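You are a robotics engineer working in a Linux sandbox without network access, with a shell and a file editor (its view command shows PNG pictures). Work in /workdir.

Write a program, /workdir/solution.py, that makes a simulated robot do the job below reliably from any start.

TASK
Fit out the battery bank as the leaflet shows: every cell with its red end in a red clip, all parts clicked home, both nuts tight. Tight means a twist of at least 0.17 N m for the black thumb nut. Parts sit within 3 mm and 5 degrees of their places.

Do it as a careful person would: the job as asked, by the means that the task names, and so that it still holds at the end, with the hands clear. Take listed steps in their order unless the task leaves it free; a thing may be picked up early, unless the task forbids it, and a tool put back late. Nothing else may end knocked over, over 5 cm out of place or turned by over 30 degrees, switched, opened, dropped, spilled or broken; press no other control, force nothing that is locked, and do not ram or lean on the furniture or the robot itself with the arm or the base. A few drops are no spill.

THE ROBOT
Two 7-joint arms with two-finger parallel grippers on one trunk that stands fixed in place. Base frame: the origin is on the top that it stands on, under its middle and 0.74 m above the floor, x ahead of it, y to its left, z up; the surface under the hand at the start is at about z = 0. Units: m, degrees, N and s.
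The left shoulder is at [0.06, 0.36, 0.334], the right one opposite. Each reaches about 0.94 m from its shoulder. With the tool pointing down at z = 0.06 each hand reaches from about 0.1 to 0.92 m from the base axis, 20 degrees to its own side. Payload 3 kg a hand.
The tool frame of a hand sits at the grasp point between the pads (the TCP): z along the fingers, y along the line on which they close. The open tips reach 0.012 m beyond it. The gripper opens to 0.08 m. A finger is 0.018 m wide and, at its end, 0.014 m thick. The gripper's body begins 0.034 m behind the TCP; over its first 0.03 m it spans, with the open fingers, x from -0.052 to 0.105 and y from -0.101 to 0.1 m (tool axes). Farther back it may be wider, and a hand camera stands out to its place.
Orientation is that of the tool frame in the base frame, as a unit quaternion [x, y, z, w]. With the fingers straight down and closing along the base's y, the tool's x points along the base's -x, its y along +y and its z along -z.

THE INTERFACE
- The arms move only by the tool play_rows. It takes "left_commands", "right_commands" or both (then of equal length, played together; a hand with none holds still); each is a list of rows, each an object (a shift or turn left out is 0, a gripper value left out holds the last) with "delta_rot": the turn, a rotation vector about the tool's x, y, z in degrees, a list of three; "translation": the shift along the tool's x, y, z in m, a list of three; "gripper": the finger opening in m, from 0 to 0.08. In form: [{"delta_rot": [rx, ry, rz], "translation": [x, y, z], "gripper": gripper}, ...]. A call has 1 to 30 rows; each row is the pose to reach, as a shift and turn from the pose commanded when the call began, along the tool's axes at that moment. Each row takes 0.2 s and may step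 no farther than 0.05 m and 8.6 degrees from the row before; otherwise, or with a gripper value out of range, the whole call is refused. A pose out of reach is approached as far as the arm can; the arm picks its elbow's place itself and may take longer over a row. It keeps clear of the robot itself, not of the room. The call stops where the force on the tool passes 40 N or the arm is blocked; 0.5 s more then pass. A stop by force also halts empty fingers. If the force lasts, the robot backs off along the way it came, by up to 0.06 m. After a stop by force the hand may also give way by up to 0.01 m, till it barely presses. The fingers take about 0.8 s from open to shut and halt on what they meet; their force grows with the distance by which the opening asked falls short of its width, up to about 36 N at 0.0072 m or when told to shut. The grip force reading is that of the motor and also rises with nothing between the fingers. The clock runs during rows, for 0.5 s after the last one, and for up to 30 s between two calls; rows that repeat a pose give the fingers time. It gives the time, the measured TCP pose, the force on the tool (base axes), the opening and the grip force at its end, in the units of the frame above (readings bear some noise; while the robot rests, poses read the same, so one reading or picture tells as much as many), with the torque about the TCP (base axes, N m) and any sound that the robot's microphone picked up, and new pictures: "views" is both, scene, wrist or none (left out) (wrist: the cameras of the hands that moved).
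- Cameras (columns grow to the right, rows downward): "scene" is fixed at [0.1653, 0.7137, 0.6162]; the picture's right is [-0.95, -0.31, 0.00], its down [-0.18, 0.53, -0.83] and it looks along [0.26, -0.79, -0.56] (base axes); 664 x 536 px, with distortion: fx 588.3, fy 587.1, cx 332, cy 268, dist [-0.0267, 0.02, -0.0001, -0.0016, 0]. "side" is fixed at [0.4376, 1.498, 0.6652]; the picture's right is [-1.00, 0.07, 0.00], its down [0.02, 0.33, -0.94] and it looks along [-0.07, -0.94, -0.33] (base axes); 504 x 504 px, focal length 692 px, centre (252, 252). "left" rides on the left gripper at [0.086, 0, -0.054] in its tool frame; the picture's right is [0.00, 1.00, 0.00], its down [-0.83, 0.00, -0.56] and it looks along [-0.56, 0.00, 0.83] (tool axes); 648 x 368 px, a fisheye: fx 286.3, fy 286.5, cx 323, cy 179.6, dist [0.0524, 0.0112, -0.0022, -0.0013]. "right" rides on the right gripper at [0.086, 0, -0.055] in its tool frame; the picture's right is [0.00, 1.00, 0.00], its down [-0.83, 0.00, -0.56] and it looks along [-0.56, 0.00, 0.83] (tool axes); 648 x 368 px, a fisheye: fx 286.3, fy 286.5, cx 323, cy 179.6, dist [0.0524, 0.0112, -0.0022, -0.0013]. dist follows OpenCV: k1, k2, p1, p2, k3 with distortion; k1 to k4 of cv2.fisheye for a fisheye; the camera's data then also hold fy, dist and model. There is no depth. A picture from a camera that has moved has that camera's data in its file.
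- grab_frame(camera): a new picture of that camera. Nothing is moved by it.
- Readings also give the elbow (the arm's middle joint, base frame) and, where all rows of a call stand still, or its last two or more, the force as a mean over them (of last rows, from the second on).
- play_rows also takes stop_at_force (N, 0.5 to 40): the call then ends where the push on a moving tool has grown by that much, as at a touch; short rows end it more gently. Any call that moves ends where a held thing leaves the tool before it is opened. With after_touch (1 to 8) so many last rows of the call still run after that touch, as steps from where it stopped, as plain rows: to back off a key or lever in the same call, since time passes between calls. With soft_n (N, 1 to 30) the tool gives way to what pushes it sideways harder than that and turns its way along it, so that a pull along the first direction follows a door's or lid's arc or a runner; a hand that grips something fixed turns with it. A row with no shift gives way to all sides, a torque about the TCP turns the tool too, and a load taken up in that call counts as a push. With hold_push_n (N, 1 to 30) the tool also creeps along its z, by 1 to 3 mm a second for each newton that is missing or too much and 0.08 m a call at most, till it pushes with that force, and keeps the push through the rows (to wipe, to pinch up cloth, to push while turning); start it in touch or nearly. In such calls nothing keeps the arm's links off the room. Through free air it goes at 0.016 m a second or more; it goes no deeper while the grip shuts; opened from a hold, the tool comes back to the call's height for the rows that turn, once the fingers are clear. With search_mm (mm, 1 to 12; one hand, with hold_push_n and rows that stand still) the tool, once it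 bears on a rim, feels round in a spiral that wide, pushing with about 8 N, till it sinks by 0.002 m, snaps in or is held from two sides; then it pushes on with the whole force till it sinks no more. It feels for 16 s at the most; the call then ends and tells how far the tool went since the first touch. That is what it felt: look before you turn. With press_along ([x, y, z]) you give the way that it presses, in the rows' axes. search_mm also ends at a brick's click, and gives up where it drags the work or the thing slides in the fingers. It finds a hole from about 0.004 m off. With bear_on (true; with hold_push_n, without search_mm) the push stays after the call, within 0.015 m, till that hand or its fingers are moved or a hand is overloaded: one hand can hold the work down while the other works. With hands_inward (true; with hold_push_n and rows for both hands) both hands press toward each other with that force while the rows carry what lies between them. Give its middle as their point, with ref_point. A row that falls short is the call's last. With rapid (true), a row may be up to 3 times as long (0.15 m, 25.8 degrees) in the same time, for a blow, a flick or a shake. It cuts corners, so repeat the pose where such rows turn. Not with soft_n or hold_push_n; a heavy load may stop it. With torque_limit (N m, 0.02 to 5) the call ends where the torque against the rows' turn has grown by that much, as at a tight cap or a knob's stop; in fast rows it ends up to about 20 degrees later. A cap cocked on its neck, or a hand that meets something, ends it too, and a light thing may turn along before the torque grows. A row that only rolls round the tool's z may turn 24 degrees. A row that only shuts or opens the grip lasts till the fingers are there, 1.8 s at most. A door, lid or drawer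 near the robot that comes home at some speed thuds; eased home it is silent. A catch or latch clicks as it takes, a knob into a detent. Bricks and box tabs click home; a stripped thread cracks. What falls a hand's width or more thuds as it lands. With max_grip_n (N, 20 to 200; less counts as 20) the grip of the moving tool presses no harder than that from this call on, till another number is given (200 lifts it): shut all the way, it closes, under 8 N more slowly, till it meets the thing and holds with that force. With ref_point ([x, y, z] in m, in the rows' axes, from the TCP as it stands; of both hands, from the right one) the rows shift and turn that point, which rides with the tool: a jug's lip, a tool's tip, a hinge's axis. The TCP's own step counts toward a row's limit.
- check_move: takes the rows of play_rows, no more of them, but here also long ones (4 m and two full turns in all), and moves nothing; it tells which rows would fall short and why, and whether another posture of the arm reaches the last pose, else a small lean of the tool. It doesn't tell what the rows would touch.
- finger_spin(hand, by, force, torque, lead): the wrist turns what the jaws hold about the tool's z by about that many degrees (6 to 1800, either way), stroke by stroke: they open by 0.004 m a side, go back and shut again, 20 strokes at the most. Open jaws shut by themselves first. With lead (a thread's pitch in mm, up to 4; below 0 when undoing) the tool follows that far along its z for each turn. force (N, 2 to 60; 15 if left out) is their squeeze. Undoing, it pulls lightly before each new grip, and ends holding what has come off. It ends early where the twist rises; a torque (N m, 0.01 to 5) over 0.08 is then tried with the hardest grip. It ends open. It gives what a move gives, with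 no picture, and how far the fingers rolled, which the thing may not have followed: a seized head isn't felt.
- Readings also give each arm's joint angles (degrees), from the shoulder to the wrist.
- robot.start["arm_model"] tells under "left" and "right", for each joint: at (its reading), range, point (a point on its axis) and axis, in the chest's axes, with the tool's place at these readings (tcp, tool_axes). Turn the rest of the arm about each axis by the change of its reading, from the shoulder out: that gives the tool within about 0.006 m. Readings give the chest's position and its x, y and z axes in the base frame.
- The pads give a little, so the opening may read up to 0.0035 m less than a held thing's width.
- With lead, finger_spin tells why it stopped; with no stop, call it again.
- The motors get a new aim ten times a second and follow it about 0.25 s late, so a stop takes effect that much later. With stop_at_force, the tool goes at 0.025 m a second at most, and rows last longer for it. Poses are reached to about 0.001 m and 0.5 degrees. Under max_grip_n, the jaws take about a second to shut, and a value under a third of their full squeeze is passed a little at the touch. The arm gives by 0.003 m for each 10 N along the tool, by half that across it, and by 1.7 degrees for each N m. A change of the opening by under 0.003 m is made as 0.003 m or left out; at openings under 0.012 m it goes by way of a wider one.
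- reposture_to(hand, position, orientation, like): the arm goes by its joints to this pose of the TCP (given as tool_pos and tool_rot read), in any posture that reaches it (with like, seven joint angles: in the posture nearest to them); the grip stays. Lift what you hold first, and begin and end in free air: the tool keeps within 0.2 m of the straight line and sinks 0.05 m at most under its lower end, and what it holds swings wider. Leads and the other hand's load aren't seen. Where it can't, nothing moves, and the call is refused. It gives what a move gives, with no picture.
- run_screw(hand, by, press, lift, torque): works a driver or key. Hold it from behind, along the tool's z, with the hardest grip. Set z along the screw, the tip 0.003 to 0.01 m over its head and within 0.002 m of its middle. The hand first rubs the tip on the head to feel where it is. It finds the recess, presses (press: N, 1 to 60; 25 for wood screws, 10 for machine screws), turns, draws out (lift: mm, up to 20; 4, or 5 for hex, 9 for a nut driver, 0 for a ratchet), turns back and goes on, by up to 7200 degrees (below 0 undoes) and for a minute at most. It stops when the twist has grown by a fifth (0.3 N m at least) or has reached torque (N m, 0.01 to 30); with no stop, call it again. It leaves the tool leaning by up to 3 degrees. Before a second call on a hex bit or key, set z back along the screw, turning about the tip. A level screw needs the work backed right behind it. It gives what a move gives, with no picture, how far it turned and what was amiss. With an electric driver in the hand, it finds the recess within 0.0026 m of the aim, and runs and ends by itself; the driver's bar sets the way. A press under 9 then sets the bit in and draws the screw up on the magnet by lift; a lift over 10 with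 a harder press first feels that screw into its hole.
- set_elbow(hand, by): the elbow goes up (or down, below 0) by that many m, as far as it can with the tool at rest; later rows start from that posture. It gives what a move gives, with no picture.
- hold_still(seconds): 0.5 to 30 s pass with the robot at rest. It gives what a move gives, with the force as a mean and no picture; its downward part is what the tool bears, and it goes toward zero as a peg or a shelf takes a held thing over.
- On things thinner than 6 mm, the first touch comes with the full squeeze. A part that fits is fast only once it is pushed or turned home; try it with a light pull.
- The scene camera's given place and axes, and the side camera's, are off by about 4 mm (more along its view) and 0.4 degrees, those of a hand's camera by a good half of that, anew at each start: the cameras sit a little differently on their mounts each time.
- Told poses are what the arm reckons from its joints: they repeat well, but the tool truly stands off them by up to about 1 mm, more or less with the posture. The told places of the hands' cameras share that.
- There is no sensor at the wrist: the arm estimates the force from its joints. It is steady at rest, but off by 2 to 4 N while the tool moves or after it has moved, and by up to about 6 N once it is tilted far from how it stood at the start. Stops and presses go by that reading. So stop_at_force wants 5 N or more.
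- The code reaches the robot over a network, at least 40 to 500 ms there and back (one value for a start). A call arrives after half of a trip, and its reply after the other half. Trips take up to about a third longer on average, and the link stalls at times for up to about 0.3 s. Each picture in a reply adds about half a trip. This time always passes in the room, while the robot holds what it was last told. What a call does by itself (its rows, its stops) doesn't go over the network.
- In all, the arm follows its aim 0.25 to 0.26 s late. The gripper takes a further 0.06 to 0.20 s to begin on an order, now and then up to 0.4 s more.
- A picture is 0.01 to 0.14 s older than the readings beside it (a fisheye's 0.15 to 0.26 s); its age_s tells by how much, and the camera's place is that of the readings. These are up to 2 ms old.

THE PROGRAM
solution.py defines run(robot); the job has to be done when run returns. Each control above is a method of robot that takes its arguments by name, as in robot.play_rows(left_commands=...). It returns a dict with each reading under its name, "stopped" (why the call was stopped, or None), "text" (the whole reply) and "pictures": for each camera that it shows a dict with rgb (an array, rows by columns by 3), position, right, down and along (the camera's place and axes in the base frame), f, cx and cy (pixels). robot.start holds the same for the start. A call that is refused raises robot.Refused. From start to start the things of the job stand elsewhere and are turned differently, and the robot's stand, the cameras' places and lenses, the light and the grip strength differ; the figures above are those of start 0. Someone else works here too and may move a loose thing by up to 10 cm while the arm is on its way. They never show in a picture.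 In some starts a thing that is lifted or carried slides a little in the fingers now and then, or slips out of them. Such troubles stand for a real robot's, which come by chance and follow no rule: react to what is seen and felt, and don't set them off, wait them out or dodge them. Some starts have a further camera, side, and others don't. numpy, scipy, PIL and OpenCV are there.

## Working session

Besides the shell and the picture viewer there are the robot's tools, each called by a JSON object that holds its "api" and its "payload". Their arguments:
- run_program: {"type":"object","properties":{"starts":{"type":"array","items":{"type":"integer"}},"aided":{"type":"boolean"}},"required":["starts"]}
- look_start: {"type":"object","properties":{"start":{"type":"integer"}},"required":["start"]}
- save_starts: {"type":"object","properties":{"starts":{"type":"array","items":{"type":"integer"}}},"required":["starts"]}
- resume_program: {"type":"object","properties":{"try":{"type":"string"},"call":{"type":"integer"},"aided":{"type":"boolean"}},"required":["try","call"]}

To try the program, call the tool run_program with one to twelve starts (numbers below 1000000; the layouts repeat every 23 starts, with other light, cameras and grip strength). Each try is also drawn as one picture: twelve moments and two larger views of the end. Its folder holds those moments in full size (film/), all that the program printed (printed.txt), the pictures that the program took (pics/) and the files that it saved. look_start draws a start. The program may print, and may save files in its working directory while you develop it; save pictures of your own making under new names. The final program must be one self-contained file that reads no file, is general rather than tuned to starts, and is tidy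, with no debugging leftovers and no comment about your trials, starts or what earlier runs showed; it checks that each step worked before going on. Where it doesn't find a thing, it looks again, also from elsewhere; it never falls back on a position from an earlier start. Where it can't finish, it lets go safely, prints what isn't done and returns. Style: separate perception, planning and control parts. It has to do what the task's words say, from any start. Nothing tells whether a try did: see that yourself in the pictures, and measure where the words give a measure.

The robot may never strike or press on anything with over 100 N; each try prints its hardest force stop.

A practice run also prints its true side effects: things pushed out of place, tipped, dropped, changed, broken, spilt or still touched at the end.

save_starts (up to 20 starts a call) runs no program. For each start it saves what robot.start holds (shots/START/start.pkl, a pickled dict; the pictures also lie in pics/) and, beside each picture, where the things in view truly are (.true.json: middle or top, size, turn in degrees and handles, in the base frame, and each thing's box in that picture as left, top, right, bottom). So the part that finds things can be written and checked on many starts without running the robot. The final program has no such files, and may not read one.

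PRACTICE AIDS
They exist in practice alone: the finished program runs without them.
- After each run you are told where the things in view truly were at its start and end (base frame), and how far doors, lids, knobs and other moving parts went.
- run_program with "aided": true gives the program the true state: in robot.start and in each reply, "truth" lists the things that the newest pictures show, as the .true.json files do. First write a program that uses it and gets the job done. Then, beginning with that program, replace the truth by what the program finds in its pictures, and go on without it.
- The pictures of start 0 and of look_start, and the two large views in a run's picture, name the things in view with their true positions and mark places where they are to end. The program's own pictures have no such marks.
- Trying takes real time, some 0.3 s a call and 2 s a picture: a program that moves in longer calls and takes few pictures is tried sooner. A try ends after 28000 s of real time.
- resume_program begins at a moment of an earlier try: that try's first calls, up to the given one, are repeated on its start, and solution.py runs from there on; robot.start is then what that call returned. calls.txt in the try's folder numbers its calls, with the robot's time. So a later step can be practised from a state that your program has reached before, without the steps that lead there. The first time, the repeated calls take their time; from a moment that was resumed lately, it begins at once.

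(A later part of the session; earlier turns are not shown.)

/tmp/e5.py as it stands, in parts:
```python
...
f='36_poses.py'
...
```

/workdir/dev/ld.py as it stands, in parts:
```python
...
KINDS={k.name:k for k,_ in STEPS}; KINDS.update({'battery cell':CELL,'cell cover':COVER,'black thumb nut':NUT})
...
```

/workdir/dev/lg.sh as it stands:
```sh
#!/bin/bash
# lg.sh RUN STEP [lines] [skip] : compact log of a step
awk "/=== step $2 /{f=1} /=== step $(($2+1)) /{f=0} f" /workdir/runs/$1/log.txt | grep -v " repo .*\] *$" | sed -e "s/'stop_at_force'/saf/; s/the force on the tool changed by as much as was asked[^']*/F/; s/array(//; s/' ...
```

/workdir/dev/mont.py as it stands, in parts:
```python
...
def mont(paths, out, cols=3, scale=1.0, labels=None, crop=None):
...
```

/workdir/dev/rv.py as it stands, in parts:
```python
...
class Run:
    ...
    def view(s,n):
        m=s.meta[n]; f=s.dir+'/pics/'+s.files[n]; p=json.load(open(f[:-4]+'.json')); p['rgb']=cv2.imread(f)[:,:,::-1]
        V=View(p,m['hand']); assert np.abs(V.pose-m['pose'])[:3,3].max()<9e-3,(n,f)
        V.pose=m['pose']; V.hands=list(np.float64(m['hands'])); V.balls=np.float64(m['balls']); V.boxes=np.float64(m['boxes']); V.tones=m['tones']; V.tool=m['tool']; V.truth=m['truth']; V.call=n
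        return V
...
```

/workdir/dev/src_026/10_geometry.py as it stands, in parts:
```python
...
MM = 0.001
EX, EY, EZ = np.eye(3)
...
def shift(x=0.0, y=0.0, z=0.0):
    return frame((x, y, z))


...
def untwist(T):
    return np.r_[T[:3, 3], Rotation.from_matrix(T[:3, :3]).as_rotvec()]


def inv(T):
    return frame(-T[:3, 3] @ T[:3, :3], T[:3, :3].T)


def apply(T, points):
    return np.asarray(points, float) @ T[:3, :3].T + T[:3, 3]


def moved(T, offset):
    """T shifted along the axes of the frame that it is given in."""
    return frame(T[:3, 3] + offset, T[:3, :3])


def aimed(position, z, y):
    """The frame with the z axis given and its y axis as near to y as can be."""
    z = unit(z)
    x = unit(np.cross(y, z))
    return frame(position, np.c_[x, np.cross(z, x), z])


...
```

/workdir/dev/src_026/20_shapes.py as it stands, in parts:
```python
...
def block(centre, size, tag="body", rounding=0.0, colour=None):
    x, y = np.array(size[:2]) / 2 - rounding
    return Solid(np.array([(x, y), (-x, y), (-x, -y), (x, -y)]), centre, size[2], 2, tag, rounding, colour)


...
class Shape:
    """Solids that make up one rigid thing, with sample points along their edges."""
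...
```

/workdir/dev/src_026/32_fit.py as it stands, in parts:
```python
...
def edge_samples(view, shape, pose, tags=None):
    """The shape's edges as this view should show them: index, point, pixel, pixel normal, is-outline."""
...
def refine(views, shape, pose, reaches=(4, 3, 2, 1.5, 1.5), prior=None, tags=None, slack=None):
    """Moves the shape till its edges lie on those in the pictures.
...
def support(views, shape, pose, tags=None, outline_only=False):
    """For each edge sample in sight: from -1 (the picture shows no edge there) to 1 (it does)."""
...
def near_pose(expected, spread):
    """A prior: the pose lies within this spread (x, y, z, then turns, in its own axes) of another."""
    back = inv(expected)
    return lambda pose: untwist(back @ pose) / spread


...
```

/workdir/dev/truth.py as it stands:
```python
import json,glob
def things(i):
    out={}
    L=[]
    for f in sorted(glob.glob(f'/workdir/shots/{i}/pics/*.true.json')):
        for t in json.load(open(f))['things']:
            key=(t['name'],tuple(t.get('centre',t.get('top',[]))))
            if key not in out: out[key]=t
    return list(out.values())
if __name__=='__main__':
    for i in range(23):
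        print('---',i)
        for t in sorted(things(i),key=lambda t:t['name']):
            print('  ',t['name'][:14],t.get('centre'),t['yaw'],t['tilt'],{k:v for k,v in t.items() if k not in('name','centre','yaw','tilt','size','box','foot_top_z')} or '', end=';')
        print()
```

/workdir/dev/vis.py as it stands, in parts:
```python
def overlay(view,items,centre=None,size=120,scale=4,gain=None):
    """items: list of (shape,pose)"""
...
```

```bash
cd /workdir/dev; export OMP_NUM_THREADS=1 OPENBLAS_NUM_THREADS=1; (python feas.py $(seq 0 22) > /tmp/feas3.txt 2>&1 &) ; ./lg.sh 026_start48 6 45; grep -h "inspect cover\|last look cover\|held cover" ../runs/02[36]_*/log.txt | cut -c1-150
```

```text
=== step 6 cover call 218 t 456
inspect cover [157.8 21.1 21.1] -> cover [159.5 10.1 12.4] cr 1.07 lead 381 flat 1 err [0.6 -6.6 0. ] tilt 0/0 2.1s view 220
plan cover 420 [(l, 13, 29, 0), (l, 13, 23, 0)] 0.5s
 #221 463 play l {grip: 28.6} p [98.3 33. 94.1] f [-0.6 2.1 0.3] w 28.8 
last look cover view 223 [-0.3 -0.6 0.6] q 0.47 err [0.3 -7.2 0.6] tilt 0/0
 #224 468 play l {saf: 8, n: 6, d: [-0.7, 0.3, 49.7])} p [159.4 9.8 21.3] f [-0.1 4.5 0.5] w 28.8 
 #225 469 play l {grip: 0.0} p [159.3 9.7 21.5] f [-0.1 4.4 0.6] w 13.4 
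 #226 471 play l {n: 7, d: [-0.1, -0. , -50. ])} p [159.7 9.5 71.1] f [-0.8 2.8 -1.5] w 13.4 
plan cover 1 [(l, 13, None, False), (l, 13, 23, 0)] 0.0s
held cover view 229 [7. -0. -1.4 -0.1 4.4 0. ] q 0.58 err [0.3 1.2 2.2] tilt 4/0 0.5s
plan cover 1 [(l, 13, None, False), (l, 13, 23, 4)] 0.0s
held cover view 231 [1. -0. -0.9 0. 0.9 -0. ] q 0.58 err [-0.1 2.2 3.6] tilt 1/4 0.6s
 #232 478 play l {saf: 8, n: 3, d: [0.8, 0.2, 20.4])} p [0.6 -6.5 86.6] f [-2.2 6.1 -0.7] w 13.4 
 #233 481 play l {saf: 8, n: 16, d: [4. , 0.6, 27.6])} p [-0. -6.7 74.5] f [-0.4 2.8 0.6] w 13.4 {stopped: F}
 #234 483 play l {n: 5, d: [-3.9, 0.1, -32.4])} p [0.3 -7.4 108. ] f [-0.1 2.5 -2.4] w 13.4 
held cover view 235 [0.4 0.1 -0.4 0.1 1.8 0. ] q 0.63 err [0.4 2.5 3.6] tilt 2/3 0.5s
 #236 486 play l {saf: 8, n: 3, d: [0.9, -0.3, 20.3])} p [-0.3 -8.9 95.1] f [0.3 1.9 -0.4] w 13.4 {stopped: F}
 #237 487 play l {n: 3, d: [-1. , 0.3, -11.6])} p [0.8 -8.6 107.1] f [0.5 2.5 0. ] w 13.4 
held cover view 238 [1. -0. 0.2 0. 0.1 0. ] q 0.60 err [-0.2 3. 3. ] tilt 0/3 0.5s
 #239 489 play l {saf: 8, n: 3, d: [1.7, -0.7, 18.9])} p [0.3 -9.2 90.4] f [-0.6 1.4 5. ] w 13.4 
 #240 490 play l {saf: 6, n: 16, d: [3.5, 0.2, 26.9])} p [-0.2 -7.3 85.1] f [-0.4 5.3 -0.6] w 13.4 {stopped: F}
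 #241 494 play l {hold_push_n: 12, search_mm: 3.0, n: 3, d: [0., 0., 0.])} p [-0.5 -7.5 69.3] f [0. 2.7 0.3] w 13.4 {stopped: it sank and bears again, or is held from two
 #242 495 play l {saf: 8, n: 5, d: [1.1, -0. , 9. ])} p [-0.4 -7.5 69.4] f [-0.6 5.4 1.9] w 13.4 {stopped: F}
 #243 497 play l {n: 5, d: [-6.4, 0.7, -37.2])} p [0.2 -9.5 107.1] f [1.5 1. -0.2] w 13.4 
TROUBLE the cover did not find its way in 
 #244 498 play l {grip: 0.0} p [0.1 -9.5 107. ] f [1.5 1. -0.2] w 13.4 
plan cover 1 [(l, 13, None, False), (l, 13, 23, 7)] 0.0s
held cover view 246 [0.3 0. -0. -0. 2.4 -0.1] q 0.52 err [0.2 3.7 2.3] tilt 2/0 0.9s
 #247 501 play l {saf: 8, n: 3, d: [2.3, -0.1, 18.7])} p [0.3 -9.2 90.3] f [-0.1 2.6 2.2] w 13.4 
 #248 503 play l {saf: 8, n: 17, d: [4.6, -0. , 29.7])} p [0.5 -9.7 87.8] f [0.7 2.4 -0.3] w 13.4 {stopped: F}
 #249 504 play l {n: 3, d: [-3. , -0.4, -19.1])} p [-0.5 -8.6 105.7] f [0.4 2.1 -1.6] w 13.4 
held cover view 250 [-0.1 -0. 0.1 -0. 1.6 0.1] q 0.56 err [0.6 4.3 1.7] tilt 1/1 0.4s
 #251 506 play l {saf: 8, n: 3, d: [2.2, 0.6, 17.4])} p [-0.1 -9.4 90.7] f [1.8 1.9 3. ] w 13.4 
 #252 508 play l {saf: 6, n: 17, d: [5.5, -0.1, 29.1])} p [-0.3 -8.9 87.1] f [1.4 4.6 1.3] w 13.4 {stopped: F}
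 #253 512 play l {hold_push_n: 12, search_mm: 3.0, n: 3, d: [0., 0., 0.])} p [0.6 -6.2 69.3] f [1. 2.2 -0.1] w 13.4 {stopped: it sank and bears again, or is held from two
 #254 514 play l {saf: 8, n: 5, d: [1.7, 0. , 8.8])} p [0.4 -7. 69.2] f [0.2 3.3 0.5] w 13.4 {stopped: F}
 #255 515 play l {grip: 22.6} p [0.4 -7. 69.1] f [0.3 2.7 0.2] w 22.7 
 #256 517 play l {n: 6, d: [-7.8, -0. , -39.2])} p [0.6 -6.5 109.3] f [0.9 1.4 0.6] w 22.7 
confirm cover view 257 True [0.3 1.7 2.1 3.6 0.3 0. ] q 0.91 err [-0.9 1.3 0.1] tilt 0/0
inspect cover [142.3 -40.6  12.5] -> cover [142.1 -40.5  12.5] cr 1.12 lead 707 flat 1 err [ 0.5  0.8 -0. ] tilt 0/0 1.3s view 214
last look cover view 217 [0.1 0.6 0.3] q 0.73 err [0.6 1.4 0.3] tilt 0/0
held cover view 223 [ 1.5  1.7 -2.5  0.   2.5 -0.3] q 0.51 err [1.9 3.  2.2] tilt 2/0 0.8s
held cover view 225 [-0.4  0.  -0.5 -0.   2.3 -0. ] q 0.51 err [1.  2.4 3.4] tilt 3/2 1.0s
held cover view 229 [0.6 0.  0.5 0.  3.  0.1] q 0.55 err [1.7 4.2 2.4] tilt 3/1 0.8s
held cover view 231 [-0.9  0.2  0.1 -0.1  1.5  0.1] q 0.51 err [1.5 3.4 3. ] tilt 1/3 0.9s
held cover view 235 [-0.7 -0.2  0.5 -0.1  3.4 -0.2] q 0.48 err [1.6 2.9 2. ] tilt 3/1 0.8s
held cover view 241 [-0.2  0.3  0.3  0.1  2.8  0. ] q 0.71 err [1.7 2.  1.5] tilt 3/0 0.4s
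held cover view 243 [ 0.  -0.2 -0.1  0.1 -1.   0.1] q 0.77 err [1.4 2.3 2.5] tilt 1/3 0.4s
held cover view 247 [-0.3  0.4  0.8 -0.1  2.8 -0.1] q 0.60 err [1.7 2.1 1.4] tilt 2/1 0.4s
held cover view 252 [-0.8 -0.1 -0.2 -0.1  1.3 -0.2] q 0.74 err [2.  0.7 1.5] tilt 1/0 0.3s
inspect cover [137.8 -64.2  18.9] -> cover [163.2 -73.9  12.6] cr 1.22 lead 893 flat 1 err [-1.7 -1.1  0. ] tilt 0/0 3.5s view 472
last look cover view 475 [0.7 1.5 0.6] q 0.93 err [-1.   0.3  0.6] tilt 0/0
held cover view 481 [-1.9  0.8  1.1 -0.1 -1.9  0. ] q 0.74 err [ 1.5  1.3 -0.1] tilt 2/0 0.4s
inspect cover [154.2  -0.5  12.2] -> cover [154.2  -0.6  12.5] cr 1.16 lead 940 flat 1 err [ 1.8 -1.1  0. ] tilt 0/0 0.9s view 300
last look cover view 303 [0.4 0.4 0.6] q 0.70 err [ 2.2 -0.6  0.6] tilt 0/0
held cover view 309 [ 1.2  3.4 -1.7  0.1  4.3  0.3] q 0.63 err [2.6 1.8 1.8] tilt 4/0 0.4s
held cover view 311 [ 1.  -0.6 -0.6  0.   0.7 -0.4] q 0.68 err [1.9 3.  2.5] tilt 1/4 0.4s
held cover view 315 [-0.   0.3  1.1 -0.   4.   0.1] q 0.49 err [2.  2.8 2.5] tilt 4/1 0.8s
inspect cover [157.8  21.1  21.1] -> cover [159.5  10.1  12.4] cr 1.07 lead 381 flat 1 err [ 0.6 -6.6  0. ] tilt 0/0 2.1s view 220
last look cover view 223 [-0.3 -0.6  0.6] q 0.47 err [ 0.3 -7.2  0.6] tilt 0/0
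held cover view 229 [ 7.  -0.  -1.4 -0.1  4.4  0. ] q 0.58 err [0.3 1.2 2.2] tilt 4/0 0.5s
held cover view 231 [ 1.  -0.  -0.9  0.   0.9 -0. ] q 0.58 err [-0.1  2.2  3.6] tilt 1/4 0.6s
held cover view 235 [ 0.4  0.1 -0.4  0.1  1.8  0. ] q 0.63 err [0.4 2.5 3.6] tilt 2/3 0.5s
held cover view 238 [ 1.  -0.   0.2  0.   0.1  0. ] q 0.60 err [-0.2  3.   3. ] tilt 0/3 0.5s
held cover view 246 [ 0.3  0.  -0.  -0.   2.4 -0.1] q 0.52 err [0.2 3.7 2.3] tilt 2/0 0.9s
held cover view 250 [-0.1 -0.   0.1 -0.   1.6  0.1] q 0.56 err [0.6 4.3 1.7] tilt 1/1 0.4s
inspect cover [151.4 -31.2  14.4] -> cover [150.1 -31.1  12.4] cr 1.20 lead 823 flat 1 err [-1.1 -0.1  0. ] tilt 0/0 2.2s view 198
last look cover view 203 [ 1.3 -0.3  0.3] q 0.93 err [ 0.2 -0.4  0.3] tilt 0/0
held cover view 211 [ 0.9 -0.1 -0.6 -0.  -3.7 -0.1] q 0.88 err [-1.2  0.1  0.8] tilt 4/0 0.6s
held cover view 215 [-0.   0.  -0.2  0.   2.4 -0. ] q 0.91 err [-1.3 -0.5  1. ] tilt 2/4 0.4s
inspect cover [142.5 -41.5  13.1] -> cover [141.7 -41.1  12.5] cr 1.34 lead 619 flat 1 err [-0.2  0.2 -0. ] tilt 0/0 1.6s view 225
last look cover view 228 [-0.1  0.3  0.5] q 0.89 err [-0.3  0.5  0.5] tilt 0/0
held cover view 237 [-1.7  1.2  1.4  0.  -3.4 -0.1] q 0.65 err [ 2.7  0.6 -0.9] tilt 3/0 0.6s
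held cover view 241 [ 0.6 -0.3  0.1 -0.  -2.5 -0. ] q 0.66 err [ 3.1  1.1 -0.6] tilt 2/4 0.6s
held cover view 243 [-1.9 -1.9  0.5  0.   5.5  0. ] q 0.70 err [ 4.  -1.  -1.7] tilt 5/6 0.5s
held cover view 245 [-0.2  0.9  0.6 -0.  -2.3 -0. ] q 0.68 err [ 3.4  0.1 -2.4] tilt 2/1 0.5s
held cover view 249 [-0.1 -1.1 -0.1 -0.   0.6  0. ] q 0.64 err [ 4.2 -0.9 -2.4] tilt 1/3 0.4s
```

```bash
cd /workdir/dev; export OMP_NUM_THREADS=1 OPENBLAS_NUM_THREADS=1; cat y1.py; cat vis.py | head -40; cat mont.py
```

```text
from rv import *
def show(run,calls,size=200,scale=2,cols=4):
    R=Run(run); ims=[];L=[]
    for c in calls:
        it=[]
        for r in R.rec:
            if r[0]=='identify' and r[4] and c in r[3]: it=[(KINDS[r[4][0]].shape,r[4][1])]
            if r[0] in('held','last','seen') and r[2]==c: it=[(KINDS[r[1]].shape,r[-1])]
        V=R.view(c)
        ims.append(overlay(V,it,centre=None if it else np.array([324,184.]),size=size if it else 2*size,scale=scale if it else scale//2)); L.append(c)
    mont(ims,'../view/a.png',cols=cols,labels=L)
if __name__=='__main__': show(sys.argv[1],[int(a) for a in sys.argv[2].split(',')],*[int(a) for a in sys.argv[3:]])
def overlay(view,items,centre=None,size=120,scale=4,gain=None):
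    """items: list of (shape,pose)"""
    if centre is None: centre=view.project(apply(items[0][1],items[0][0].corners.mean(0)))
    x0,y0=np.round(centre-size/2).astype(int)
    im=cv2.warpAffine(view.rgb[:,:,::-1],np.array([[scale,0,-x0*scale],[0,scale,-y0*scale]],float),(size*scale,size*scale),flags=cv2.INTER_CUBIC)
    g=gain or min(3,200/max(np.percentile(im,97),1))
    im=np.ascontiguousarray(np.clip(im*g,0,255).astype(np.uint8))
    for shape,pose in items:
        i,_,px,n,o=edge_samples(view,shape,pose)
        for p,oo in zip(px,o):
            q=(p-[x0,y0])*scale
            cv2.circle(im,(int(q[0]*8),int(q[1]*8)),8,(0,255,0) if oo else (255,255,0),-1,cv2.LINE_AA,3)
    return im
import cv2, numpy as np, sys
def mont(paths, out, cols=3, scale=1.0, labels=None, crop=None):
    ims=[]
    for i,p in enumerate(paths):
        im=cv2.imread(p) if isinstance(p,str) else p
        if crop: im=im[crop[1]:crop[3],crop[0]:crop[2]]
        if scale!=1: im=cv2.resize(im,None,fx=scale,fy=scale,interpolation=cv2.INTER_CUBIC if scale>1 else cv2.INTER_AREA)
        im=im.copy()
        if labels: cv2.putText(im,str(labels[i]),(4,18),0,0.6,(0,255,255),2)
        ims.append(im)
    h=max(i.shape[0] for i in ims); w=max(i.shape[1] for i in ims)
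    rows=(len(ims)+cols-1)//cols
    M=np.zeros((rows*h,cols*w,3),np.uint8)
    for i,im in enumerate(ims):
        M[(i//cols)*h:(i//cols)*h+im.shape[0],(i%cols)*w:(i%cols)*w+im.shape[1]]=im
    cv2.imwrite(out,M)
```

```bash
cd /workdir/dev; export OMP_NUM_THREADS=1 OPENBLAS_NUM_THREADS=1; cat > y8.py <<'EOF'
from rv import *
ims=[];L=[]
for a in sys.argv[1:]:
    run,calls=a.split(':'); R=Run(run)
    for c in map(int,calls.split(',')):
        it=[]
        for r in R.rec:
            if r[0]=='identify' and r[4] and c in r[3]: it=[(KINDS[r[4][0]].shape,r[4][1])]
            if r[0] in('held','last','seen') and r[2]==c: it=[(KINDS[r[1]].shape,r[-1])]
        V=R.view(c); im=cv2.resize(V.rgb[:,:,::-1],None,fx=1.5,fy=1.5,interpolation=cv2.INTER_CUBIC); im=np.ascontiguousarray(np.clip(im*min(3,220/np.percentile(im,97)),0,255).astype(np.uint8))
        for shape,pose in it:
            i,_,px,n,o=edge_samples(V,shape,pose)
            for p in px*1.5: cv2.circle(im,(int(p[0]*8),int(p[1]*8)),6,(0,255,0),-1,cv2.LINE_AA,3)
        ims.append(im); L.append(run[-2:]+':%d'%c)
mont(ims,'../view/a.png',cols=2,labels=L)
EOF
python y8.py 026_start48:220,223,229,231,235,257
```

```text
(no output)
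```

View /workdir/view/a.png

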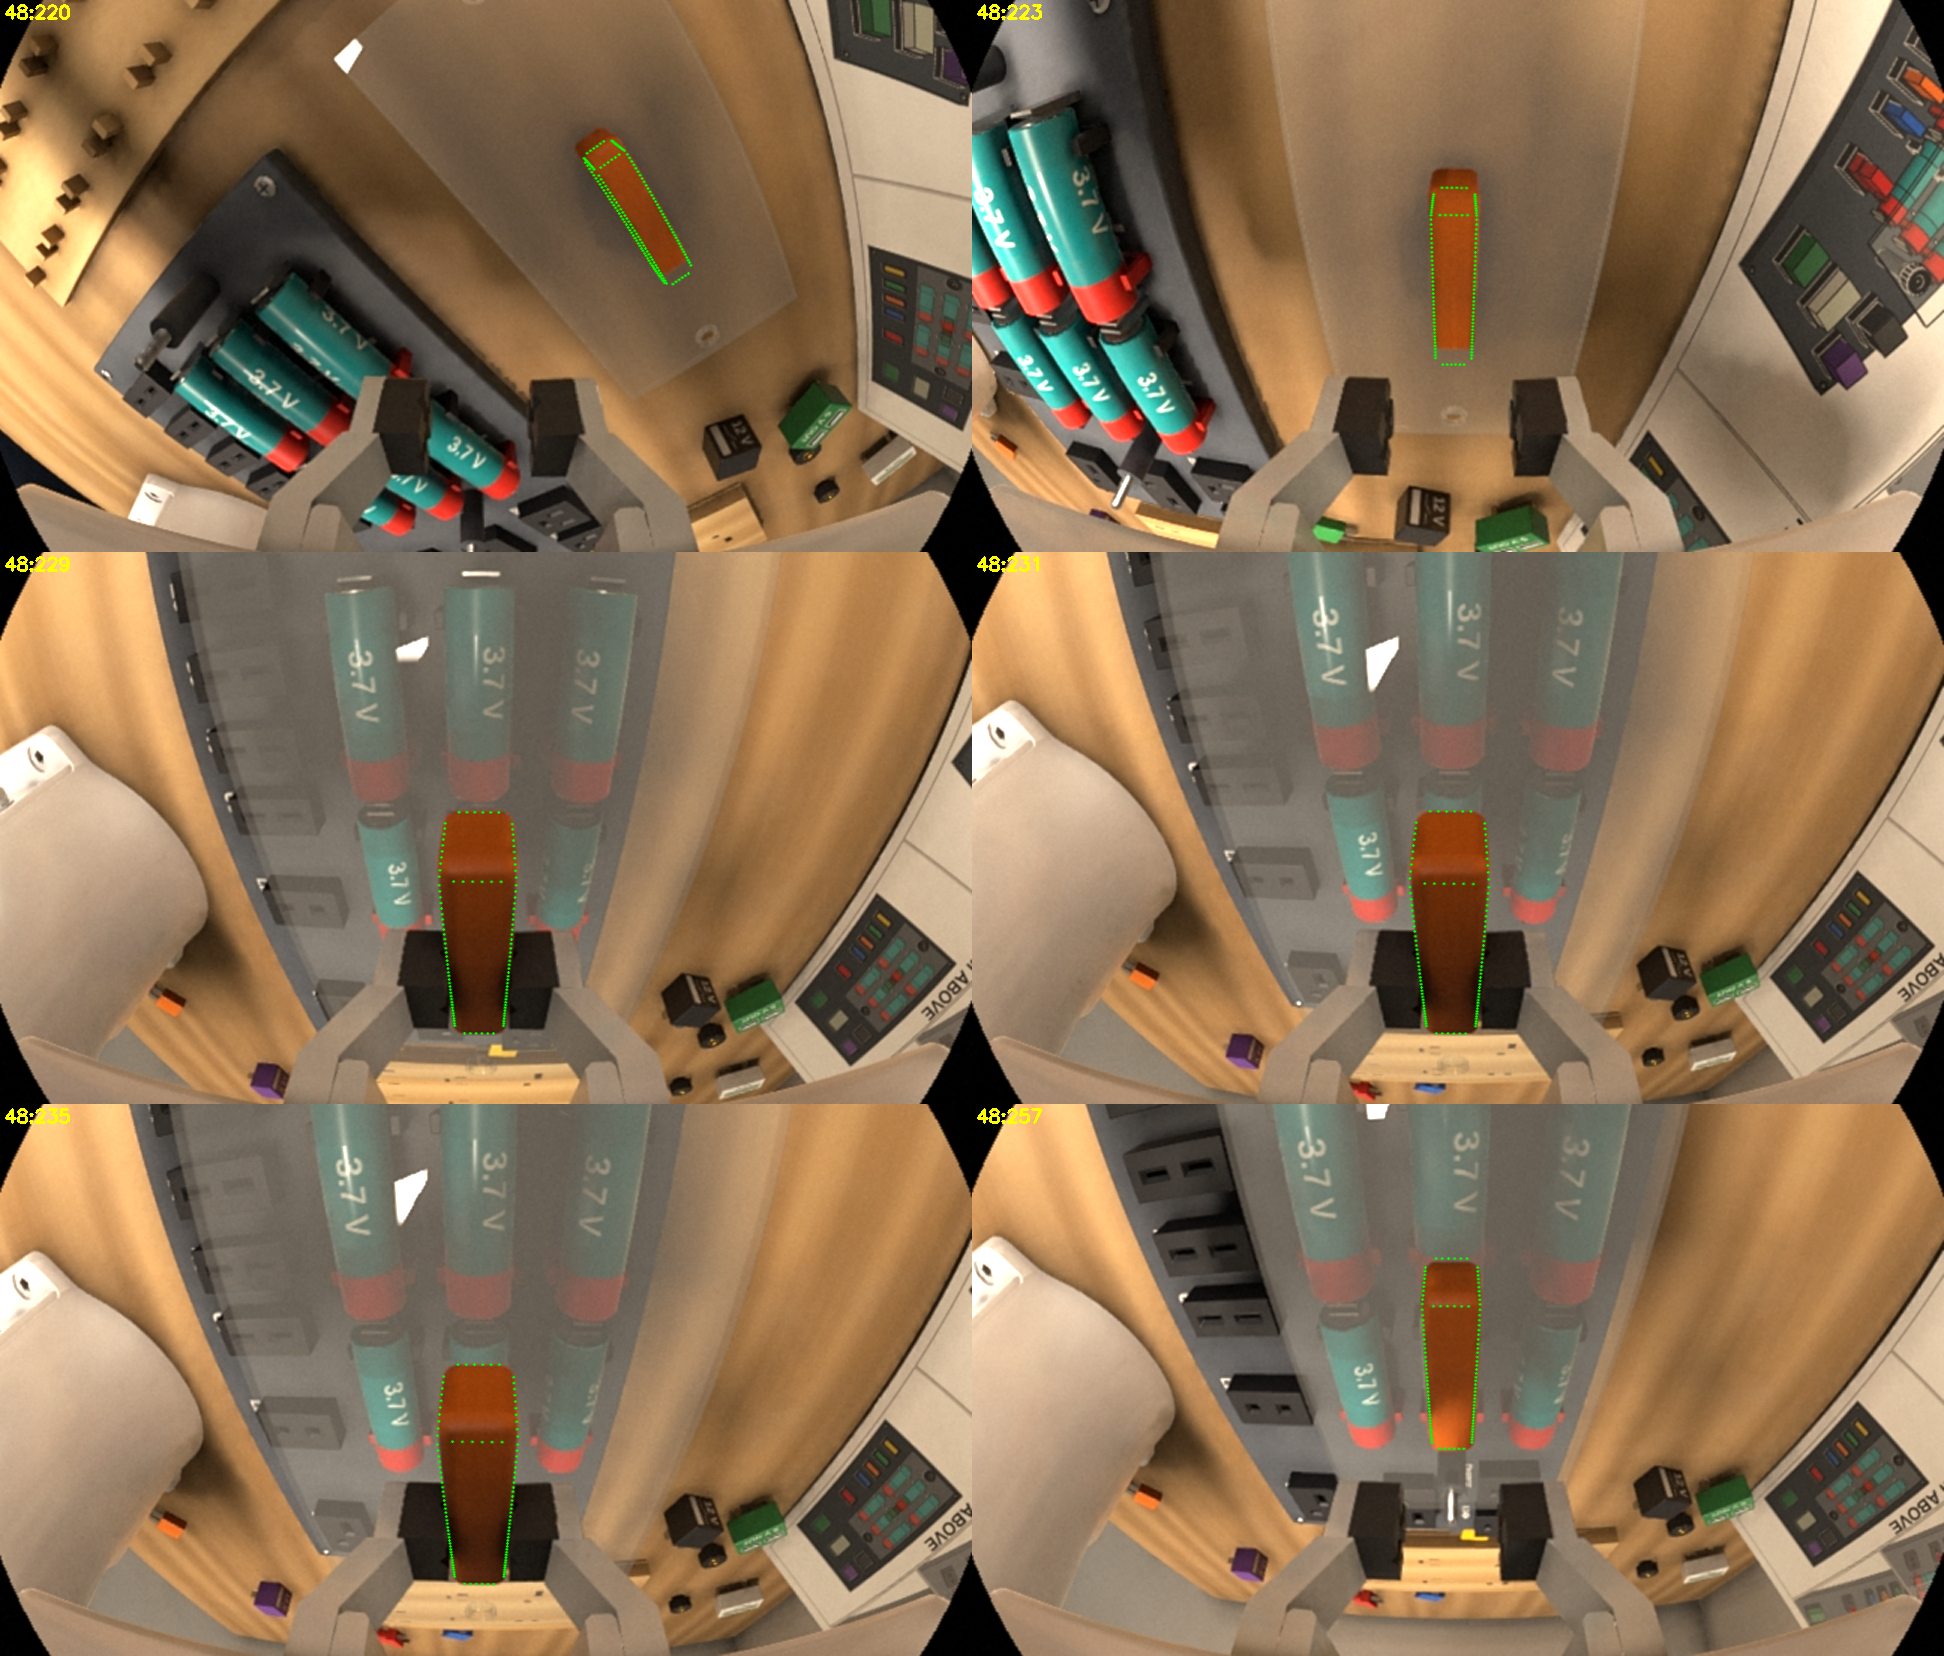

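```bash
cd /workdir/dev; cat ../src/20_shapes.py; python - <<'EOF'
from truth import things
print([t for t in things(0) if 'cover' in t['name']])
EOF
cat /tmp/feas3.txt
```

```text
# ======================================================================================
# Shapes
# ======================================================================================

class Solid:
    """A convex prism (sizes in mm): a ring of corners drawn out along one axis, its edges rounded off."""

    def __init__(self, ring, centre, length, axis, tag, rounding=0.0, colour=None):
        n = len(ring)
        self.tag, self.rounding, self.smooth, self.colour = tag, rounding * MM, n > 4, colour
        half = length / 2 - rounding
        order = np.roll([0, 1, 2], axis - 2)
        self.corners = (np.r_[np.c_[ring, np.full(n, -half)], np.c_[ring, np.full(n, half)]][:, order]
                        + centre) * MM
        sides = unit(np.roll(ring, -1, 0) - ring) @ np.array([[0, -1], [1, 0]])
        self.normals = np.r_[np.c_[sides, np.zeros(n)], [-EZ, EZ]][:, order]
        self.offsets = (self.corners @ self.normals.T).max(0) + self.rounding
        # Each edge: its two corners, then the face on its left and on its right as seen from outside.
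        self.edges = np.array([row for i in range(n) for row in (
            (i, (i + 1) % n, i, n), (i, i + n, (i - 1) % n, i), (i + n, (i + 1) % n + n, n + 1, i))])
        self.low = self.corners.min(0) - self.rounding
        self.high = self.corners.max(0) + self.rounding
        self.slack = (self.high - self.low) * 0.04 * self.smooth * (np.arange(3) != axis)
        self.middle, self.size = (self.low + self.high) / 2, self.high - self.low

    def skin(self, spacing):
        """Points spread over the surface: rows of point, normal and area (mm2)."""
        rows = []
        for face, normal in enumerate(self.normals):
            edges = self.edges[(self.edges[:, 2:] == face).any(1)]
            corners = self.corners[np.unique(edges[:, :2])]
            across = unit(self.corners[edges[0, 1]] - self.corners[edges[0, 0]])
            axes = np.array([across, np.cross(normal, across)])
            size = np.ptp(corners @ axes.T, axis=0) + 2 * self.rounding * (not self.smooth)
            counts = np.maximum(np.round(size / spacing), 1)
            grid = np.stack(np.meshgrid(*[(np.arange(n) + 0.5) / n - 0.5 for n in counts]), -1).reshape(-1, 2)
            points = corners.mean(0) + normal * self.rounding + grid * size @ axes
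            points = points[(points @ self.normals.T - self.offsets).max(1) < 1e-5]
            rows += [np.r_[point, normal, np.prod(size / counts) / MM ** 2] for point in points]
        return np.array(rows)


def block(centre, size, tag="body", rounding=0.0, colour=None):
    x, y = np.array(size[:2]) / 2 - rounding
    return Solid(np.array([(x, y), (-x, y), (-x, -y), (x, -y)]), centre, size[2], 2, tag, rounding, colour)


def rod(centre, diameter, length, axis=2, tag="body", sides=24, rounding=0.0, colour=None):
    a = np.linspace(0, 2 * np.pi, sides, endpoint=False)
    radius = (diameter / 2 - rounding) * 2 / (1 + np.cos(np.pi / sides))
    return Solid(np.c_[np.cos(a), np.sin(a)] * radius, centre, length, axis, tag, rounding, colour)


class Shape:
    """Solids that make up one rigid thing, with sample points along their edges."""

    def __init__(self, solids, spacing=1.5):
        self.solids = list(solids)
        self.normals = np.concatenate([s.normals for s in self.solids])
        self.offsets = np.concatenate([s.offsets for s in self.solids])
        self.first = np.cumsum([0] + [len(s.normals) for s in self.solids[:-1]])
        self.corners = np.concatenate([s.corners for s in self.solids])
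        self.padding = np.concatenate([np.full(len(s.corners), s.rounding) for s in self.solids])
        rows = []
        for index, s in enumerate(self.solids):
            for a, b, left, right in s.edges:
                span = s.corners[b] - s.corners[a]
                length = np.linalg.norm(span)
                sharp = s.normals[left] @ s.normals[right] < 0.5
                if s.tag == "clear" or (length < 1.2 * MM and not s.smooth):
                    continue
                count = max(1, int(round(length / (spacing * MM))))
                rows += [np.r_[s.corners[a] + span * (k + 0.5) / count, span / length, s.normals[left],
                               s.normals[right], s.rounding, sharp, index] for k in range(count)]
        rows = np.array(rows)
        self.points, self.tangents, self.left, self.right = (rows[:, k:k + 3] for k in (0, 3, 6, 9))
        self.rounding, self.sharp, self.owner = rows[:, 12], rows[:, 13] > 0, rows[:, 14].astype(int)
        self.tags = np.array([s.tag for s in self.solids])[self.owner]

    def hides(self, points, eye):
        """For each point and solid: whether the solid lies between the point and the eye."""
        near = points @ self.normals.T - self.offsets
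        far = self.normals @ eye - self.offsets
        cross = near / (near - far + 1e-15)
        enter = np.where(near > 0, np.where(far > 0, 2.0, cross), 0.0)
        leave = np.where((near <= 0) & (far > 0), cross, 1.0)
        return np.maximum.reduceat(enter, self.first, 1) < np.minimum.reduceat(leave, self.first, 1)

    def visible_edges(self, eye):
        """Edge samples in sight of an eye (shape frame): index, point, outward normal, is-outline."""
        sight = eye - self.points
        left, right = (self.left * sight).sum(1) > 0, (self.right * sight).sum(1) > 0
        outline = left != right
        index = np.flatnonzero(outline | (left & right & self.sharp))
        sight, outline = unit(sight[index]), outline[index]
        outward = unit(np.cross(self.tangents[index], sight))
        between = unit(self.left[index] + self.right[index])
        outward[(outward * between).sum(1) < 0] *= -1
        points = self.points[index] + self.rounding[index, None] * np.where(outline[:, None], outward, between)
        hidden = self.hides(points + sight * 0.4 * MM, eye)
        hidden[np.arange(len(index)), self.owner[index]] = False
        free = ~hidden.any(1)
        return index[free], points[free], outward[free], outline[free]

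    def skin(self):
        """Points over the outer surface: point, normal, area and the number of their solid."""
        rows = [np.c_[skin, np.full(len(skin), index)] for index, s in enumerate(self.solids) if s.tag != "clear"
                for skin in [s.skin((2.5 if s.size.min() > 8 * MM else 1.6) * MM)]]
        rows = np.concatenate(rows)
        inside = np.maximum.reduceat((rows[:, :3] + 1e-5 * rows[:, 3:6]) @ self.normals.T - self.offsets, self.first, 1) < 0
        rows = rows[~inside.any(1)]
        return rows[:, :3], rows[:, 3:6], rows[:, 6], rows[:, 7].astype(int)

    def rests(self):
        """The directions in which the shape can lie still on level ground."""
        ball = unit([step for step in itertools.product((-1, 0, 1), repeat=3) if any(step)])
        faces = ConvexHull((self.corners[:, None] + self.padding[:, None, None] * ball).reshape(-1, 3)).equations
        centre = np.average([s.middle for s in self.solids], 0, [s.size.prod() for s in self.solids])
        feet = centre - (faces @ np.r_[centre, 1])[:, None] * faces[:, :3]
        return faces[(feet @ faces[:, :3].T + faces[:, 3]).max(1) < 1e-7, :3]

    def lowest(self, pose):
        """The height of the lowest point at this pose."""
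        return (apply(pose, self.corners)[:, 2] - self.padding).min()

    def boxes(self, pose, tags=None):
        """Boxes that stand for the solids at this pose."""
        return [box(pose, s.low + s.slack, s.high - s.slack) for s in self.solids
                if (s.tag in tags if tags else s.tag != "print")]


def box(pose, low, high):
    """An oriented box as a 5 x 3 array: its three axes, its centre and its half sizes."""
    low, high = np.asarray(low, float), np.asarray(high, float)
    return np.r_[pose[:3, :3].T, [apply(pose, (low + high) / 2)], [(high - low) / 2]]


def box_mm(pose, x, y, z):
    return box(pose, *(np.array([x, y, z]).T * MM))


def ground_under(points, boxes):
    """For each point: the height of the highest of some upright boxes under it, or 0."""
    local = np.einsum("mij,...mj->...mi", boxes[:, :2, :2], points[..., None, :2] - boxes[:, 3, :2])
    return ((np.abs(local) <= boxes[:, 4, :2]).all(-1) * (boxes[:, 3, 2] + boxes[:, 4, 2])).max(-1)
[{'name': 'cell cover', 'centre': [0.493, 0.03, 0.011], 'size': [0.212, 0.104, 0.022], 'yaw': -90.0, 'tilt': 0, 'foot_top_z': [0.0, 0.022], 'box': [101, -62, 307, 56]}]
0 
```

```bash
cd /workdir/dev; export OMP_NUM_THREADS=1 OPENBLAS_NUM_THREADS=1; cat > cv1.py <<'EOF'
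from rv import *
np.set_printoptions(precision=1,suppress=True,linewidth=200)
S=[]
for d in sorted(glob.glob('/workdir/runs/02[36]_start*')):
    R=Run(d.split('/')[-1])
    for r in R.rec:
        if r[0] in('held','last','seen') and r[1]=='cover':
            try: V=R.view(r[2])
            except Exception as e: continue
            t=[t for t in V.truth if t['name']=='cell cover']
            if t and t[0]['tilt']==0:
                t=t[0]; a=np.radians(t['yaw']); T=aimed(np.array(t['centre'])-EZ*0.011,EZ,[np.cos(a),np.sin(a),0])
                S.append((d[-2:],r[0],V,T,r))
print(len(S))
def score(w,l,h0,ro,show=False):
    sh=Shape([block((0,0,(22+h0)/2),(w,l,22-h0),rounding=ro)]); tot=[];D=[]
    for n,tag,V,T,r in S:
        P,_=refine([V],sh,T,(4,3,2,1.5,1.5),near_pose(T,[0.001,0.001,0.0005,0.003,0.003,0.02]))
        v=support([V],sh,P); d=untwist(inv(T)@P)*1000; tot.append(v.mean()); D.append(d[:3])
        if show: print(n,tag,V.call,'%.2f'%v.mean(),(P-T)[:3,3]*1000)
    return np.mean(tot),np.mean(D,0)[2],np.std(D,0)
if __name__=='__main__':
  for a in [(12.6,59.5,3,1.8),(14,60,3,1.8),(14,60,3,3),(14,60,3,4),(14,60,2,3),(14,60,1,3),(14,60,0,3),(13.5,60,2,3),(14,60,2,2.5),(14,61,2,3),(14,59,2,3),(14.5,60,2,3)]: print(a,score(*a))
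EOF
python cv1.py; cat /tmp/feas3.txt
```

```text
0 Traceback (most recent call last):
  File "/workdir/dev/cv1.py", line 5, in <module>
    R=Run(d.split('/')[-1])
  File "/workdir/dev/rv.py", line 7, in __init__
    s.dir=glob.glob(f'/workdir/runs/{name}')[0]; s.meta,s.rec=pickle.load(open(s.dir+'/rec.pkl','rb'))
                                                                          ~~~~^^^^^^^^^^^^^^^^^^^^^^^
FileNotFoundError: [Errno 2] No such file or directory: '/workdir/runs/026_start27/rec.pkl'
```

```bash
cd /workdir/dev; export OMP_NUM_THREADS=1 OPENBLAS_NUM_THREADS=1; sed -i "s#for d in sorted(glob.glob('/workdir/runs/02\[36\]_start\*')):#for d in [f[:-8] for f in sorted(glob.glob('/workdir/runs/02[36]_start*/rec.pkl'))]:#" cv1.py; python cv1.py; cat /tmp/feas3.txt; ps aux | grep feas | head -3
```

```text
22
(12.6, 59.5, 3, 1.8) (np.float64(0.5570307589651277), np.float64(0.18568315280349523), array([0.8, 0.8, 0.6]))
(14, 60, 3, 1.8) (np.float64(0.4268173523575628), np.float64(-0.778555282996157), array([0.8, 1.1, 0.5]))
(14, 60, 3, 3) (np.float64(0.5781413598650054), np.float64(-0.32626950549100964), array([0.9, 0.8, 0.4]))
(14, 60, 3, 4) (np.float64(0.599415187466838), np.float64(0.44193665934738535), array([0.8, 0.6, 0.5]))
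(14, 60, 2, 3) (np.float64(0.4993896936783008), np.float64(-0.20178404192308835), array([0.8, 0.8, 0.4]))
(14, 60, 1, 3) (np.float64(0.38320290685567177), np.float64(-0.1644338081250174), array([0.8, 0.8, 0.4]))
(14, 60, 0, 3) (np.float64(0.34997784795873216), np.float64(-0.1533100831455633), array([0.8, 0.7, 0.4]))
(13.5, 60, 2, 3) (np.float64(0.5495846917542245), np.float64(0.2760018702557566), array([0.8, 0.7, 0.4]))
(14, 60, 2, 2.5) (np.float64(0.4372516621854335), np.float64(-0.454813203210802), array([0.8, 0.9, 0.4]))
(14, 61, 2, 3) (np.float64(0.5334366188682144), np.float64(-0.6473049593731312), array([0.9, 0.8, 0.5]))
(14, 59, 2, 3) (np.float64(0.471955378371724), np.float64(0.04208641457854723), array([0.8, 0.7, 0.5]))
(14.5, 60, 2, 3) (np.float64(0.4078215771285855), np.float64(-0.5498327764828781), array([0.7, 1.1, 0.5]))
0 
agent    10599  0.0  0.0   4320  2668 ?        S    07:55   0:00 grep feas
```

```bash
cd /workdir/dev; export OMP_NUM_THREADS=1 OPENBLAS_NUM_THREADS=1; cat > cv2_.py <<'EOF'
from cv1 import *
import cv1
res=[]
for w in (13,13.5,14,14.5):
  for l in (59.5,60,60.5,61):
    for h0 in (2.5,3,3.5):
      for ro in (2.5,3,3.5,4):
        s=score(w,l,h0,ro); res.append((s[0],w,l,h0,ro,s[1]))
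for r in sorted(res)[::-1][:12]: print(np.round(r,2).tolist())
EOF
timeout 560 python cv2_.py
```

```text
22
[0.66, 13.0, 60.5, 3.0, 4.0, 0.62]
[0.65, 13.0, 60.0, 3.0, 4.0, 0.86]
[0.65, 13.0, 61.0, 3.0, 4.0, 0.4]
[0.65, 13.0, 59.5, 3.0, 4.0, 0.9]
[0.64, 13.5, 60.0, 3.5, 3.0, 0.31]
[0.64, 14.5, 60.5, 3.5, 4.0, -0.11]
[0.64, 14.0, 60.0, 3.5, 2.5, -0.55]
[0.64, 14.5, 60.5, 2.5, 4.0, -0.38]
[0.64, 14.0, 59.5, 3.0, 4.0, 0.43]
[0.64, 13.5, 59.5, 3.5, 3.0, 0.46]
[0.64, 14.5, 60.5, 3.0, 4.0, -0.29]
[0.64, 13.0, 60.0, 2.5, 4.0, 0.8]
```

```bash
cd /workdir/dev; export OMP_NUM_THREADS=1 OPENBLAS_NUM_THREADS=1; cat > cv3.py <<'EOF'
from cv1 import *
sh=Shape([block((0,0,12.5),(14,60,19),rounding=3)])
ims=[];L=[]
for n,tag,V,T,r in S:
    if len(ims)<8 and (tag=='held' or len(ims)%3==0):
        P,_=refine([V],sh,T,(4,3,2,1.5,1.5),near_pose(T,[0.001,0.001,0.0005,0.003,0.003,0.02]))
        ims.append(overlay(V,[(sh,P)],size=170,scale=3)[:,130:380]); L.append(n+tag[0]+str(V.call))
mont(ims,'../view/a.png',cols=8,labels=L)
EOF
python cv3.py
```

```text
22
```

View /workdir/view/a.png

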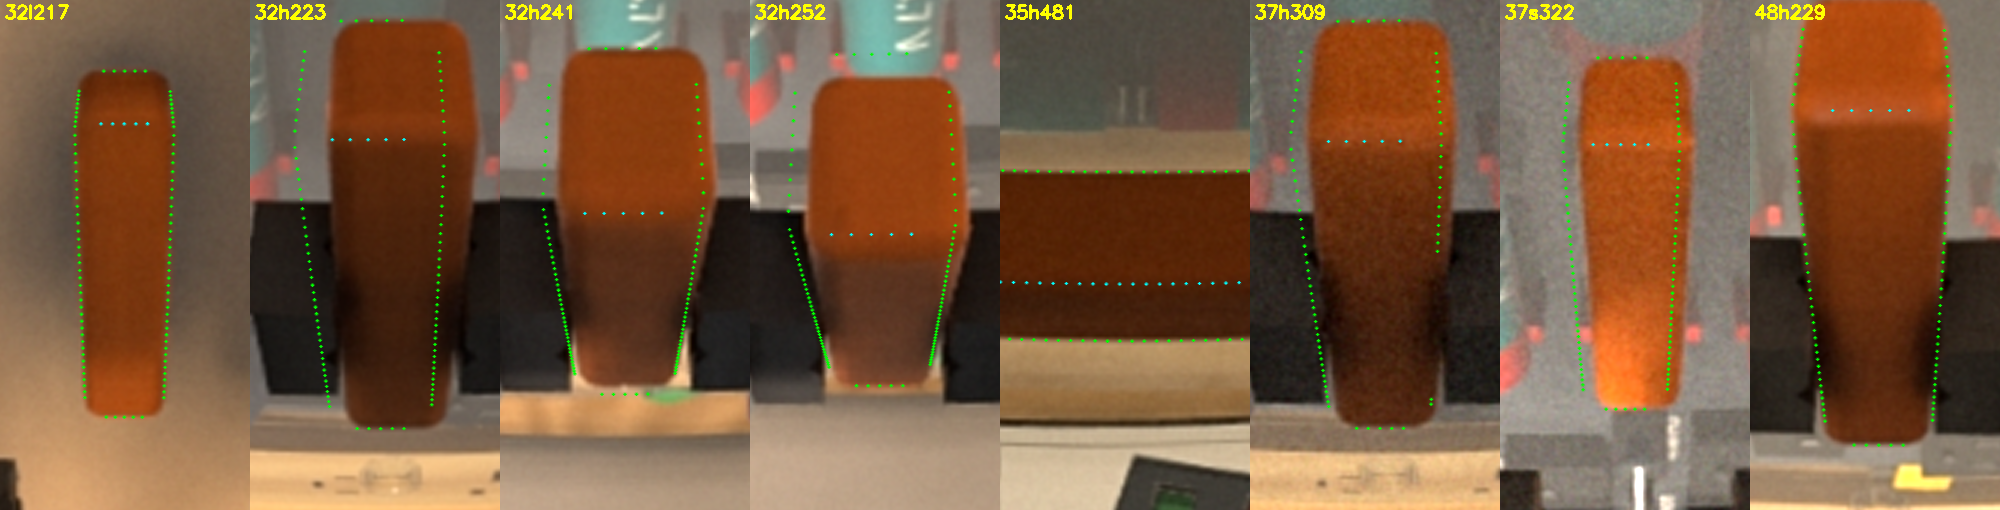

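```bash
cd /workdir/dev; export OMP_NUM_THREADS=1 OPENBLAS_NUM_THREADS=1; cat > cv4.py <<'EOF'
from rv import *
np.set_printoptions(precision=1,suppress=True,linewidth=200)
S=[]
for d in [f[:-8] for f in sorted(glob.glob('/workdir/runs/02[36]_start*/rec.pkl'))]:
    R=Run(d.split('/')[-1]); rs=[r for r in R.rec if r[0]=='held' and r[1]=='cover'][:1]
    for r in rs:
        V=R.view(r[2]); T=r[3]@inv(r[4]); t=[t for t in V.truth if t['name']=='cell cover'][0]
        S.append((d[-2:],V,T,moved(T,(r[5]-T)[:3,3]*[1,1,0]),np.array(t['centre'])))
def score(w,l,h0,ro,show=False):
    sh=Shape([block((0,0,(22+h0)/2),(w,l,22-h0),rounding=ro)]); tot=[]
    for n,V,T,T1,c in S:
        best=(-9,None)
        for dy in (-2,0,2):
            P,_=refine([V],sh,T1@shift(0,dy*MM),(5,4,3,2,1.5,1.5),near_pose(T1,[0.003,0.003,0.0001,0.001,0.001,0.006]))
            best=max(best,(support([V],sh,P).mean(),P),key=lambda b:b[0])
        tot.append(best[0])
        if show: print(n,'%.2f'%best[0],(apply(best[1],(0,0,0.011))-c)*1000)
    return np.mean(tot)
if __name__=='__main__':
  res=[(score(w,l,h0,ro),w,l,h0,ro) for w in (13,13.5,14,14.5) for l in (59,60,61) for h0 in (2,3,4) for ro in (2,2.5,3,3.5)]
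  for r in sorted(res)[::-1][:10]: print(np.round(r,2).tolist())
  score(*max(res)[1:],True); print(score(14,60,3,3,True))
EOF
timeout 560 python cv4.py; cat /tmp/feas3.txt
```

```text
[0.81, 14.0, 60.0, 3.0, 3.0]
[0.81, 14.0, 59.0, 3.0, 3.5]
[0.81, 14.0, 60.0, 3.0, 3.5]
[0.81, 14.0, 61.0, 3.0, 3.5]
[0.81, 14.0, 59.0, 4.0, 2.5]
[0.81, 14.0, 60.0, 4.0, 2.5]
[0.81, 14.5, 60.0, 3.0, 3.5]
[0.8, 14.5, 61.0, 3.0, 3.5]
[0.8, 13.5, 60.0, 4.0, 2.0]
[0.8, 14.0, 60.0, 4.0, 3.0]
32 0.79 [ 1.9 -1.1 -0.3]
35 0.81 [0.7 0.6 1. ]
37 0.77 [ 2.8 -0.5 -0. ]
48 0.81 [ 0.4 -0.2  0.8]
56 0.99 [-2.   0.2  0.2]
78 0.71 [ 1.6 -0.6  0.5]
32 0.79 [ 1.9 -1.1 -0.3]
35 0.81 [0.7 0.6 1. ]
37 0.77 [ 2.8 -0.5 -0. ]
48 0.81 [ 0.4 -0.2  0.8]
56 0.99 [-2.   0.2  0.2]
78 0.71 [ 1.6 -0.6  0.5]
0.814347519099527
0 
1 isl:<147 r0:100 rl37/0>[11]
2 yef:<305 r8:28 rlr0/30>[7] grf:<348 r0:92 rlr30/0>[9]
3 nun:NONE grf:<115 r41o:211 rl14/0>[15]
```

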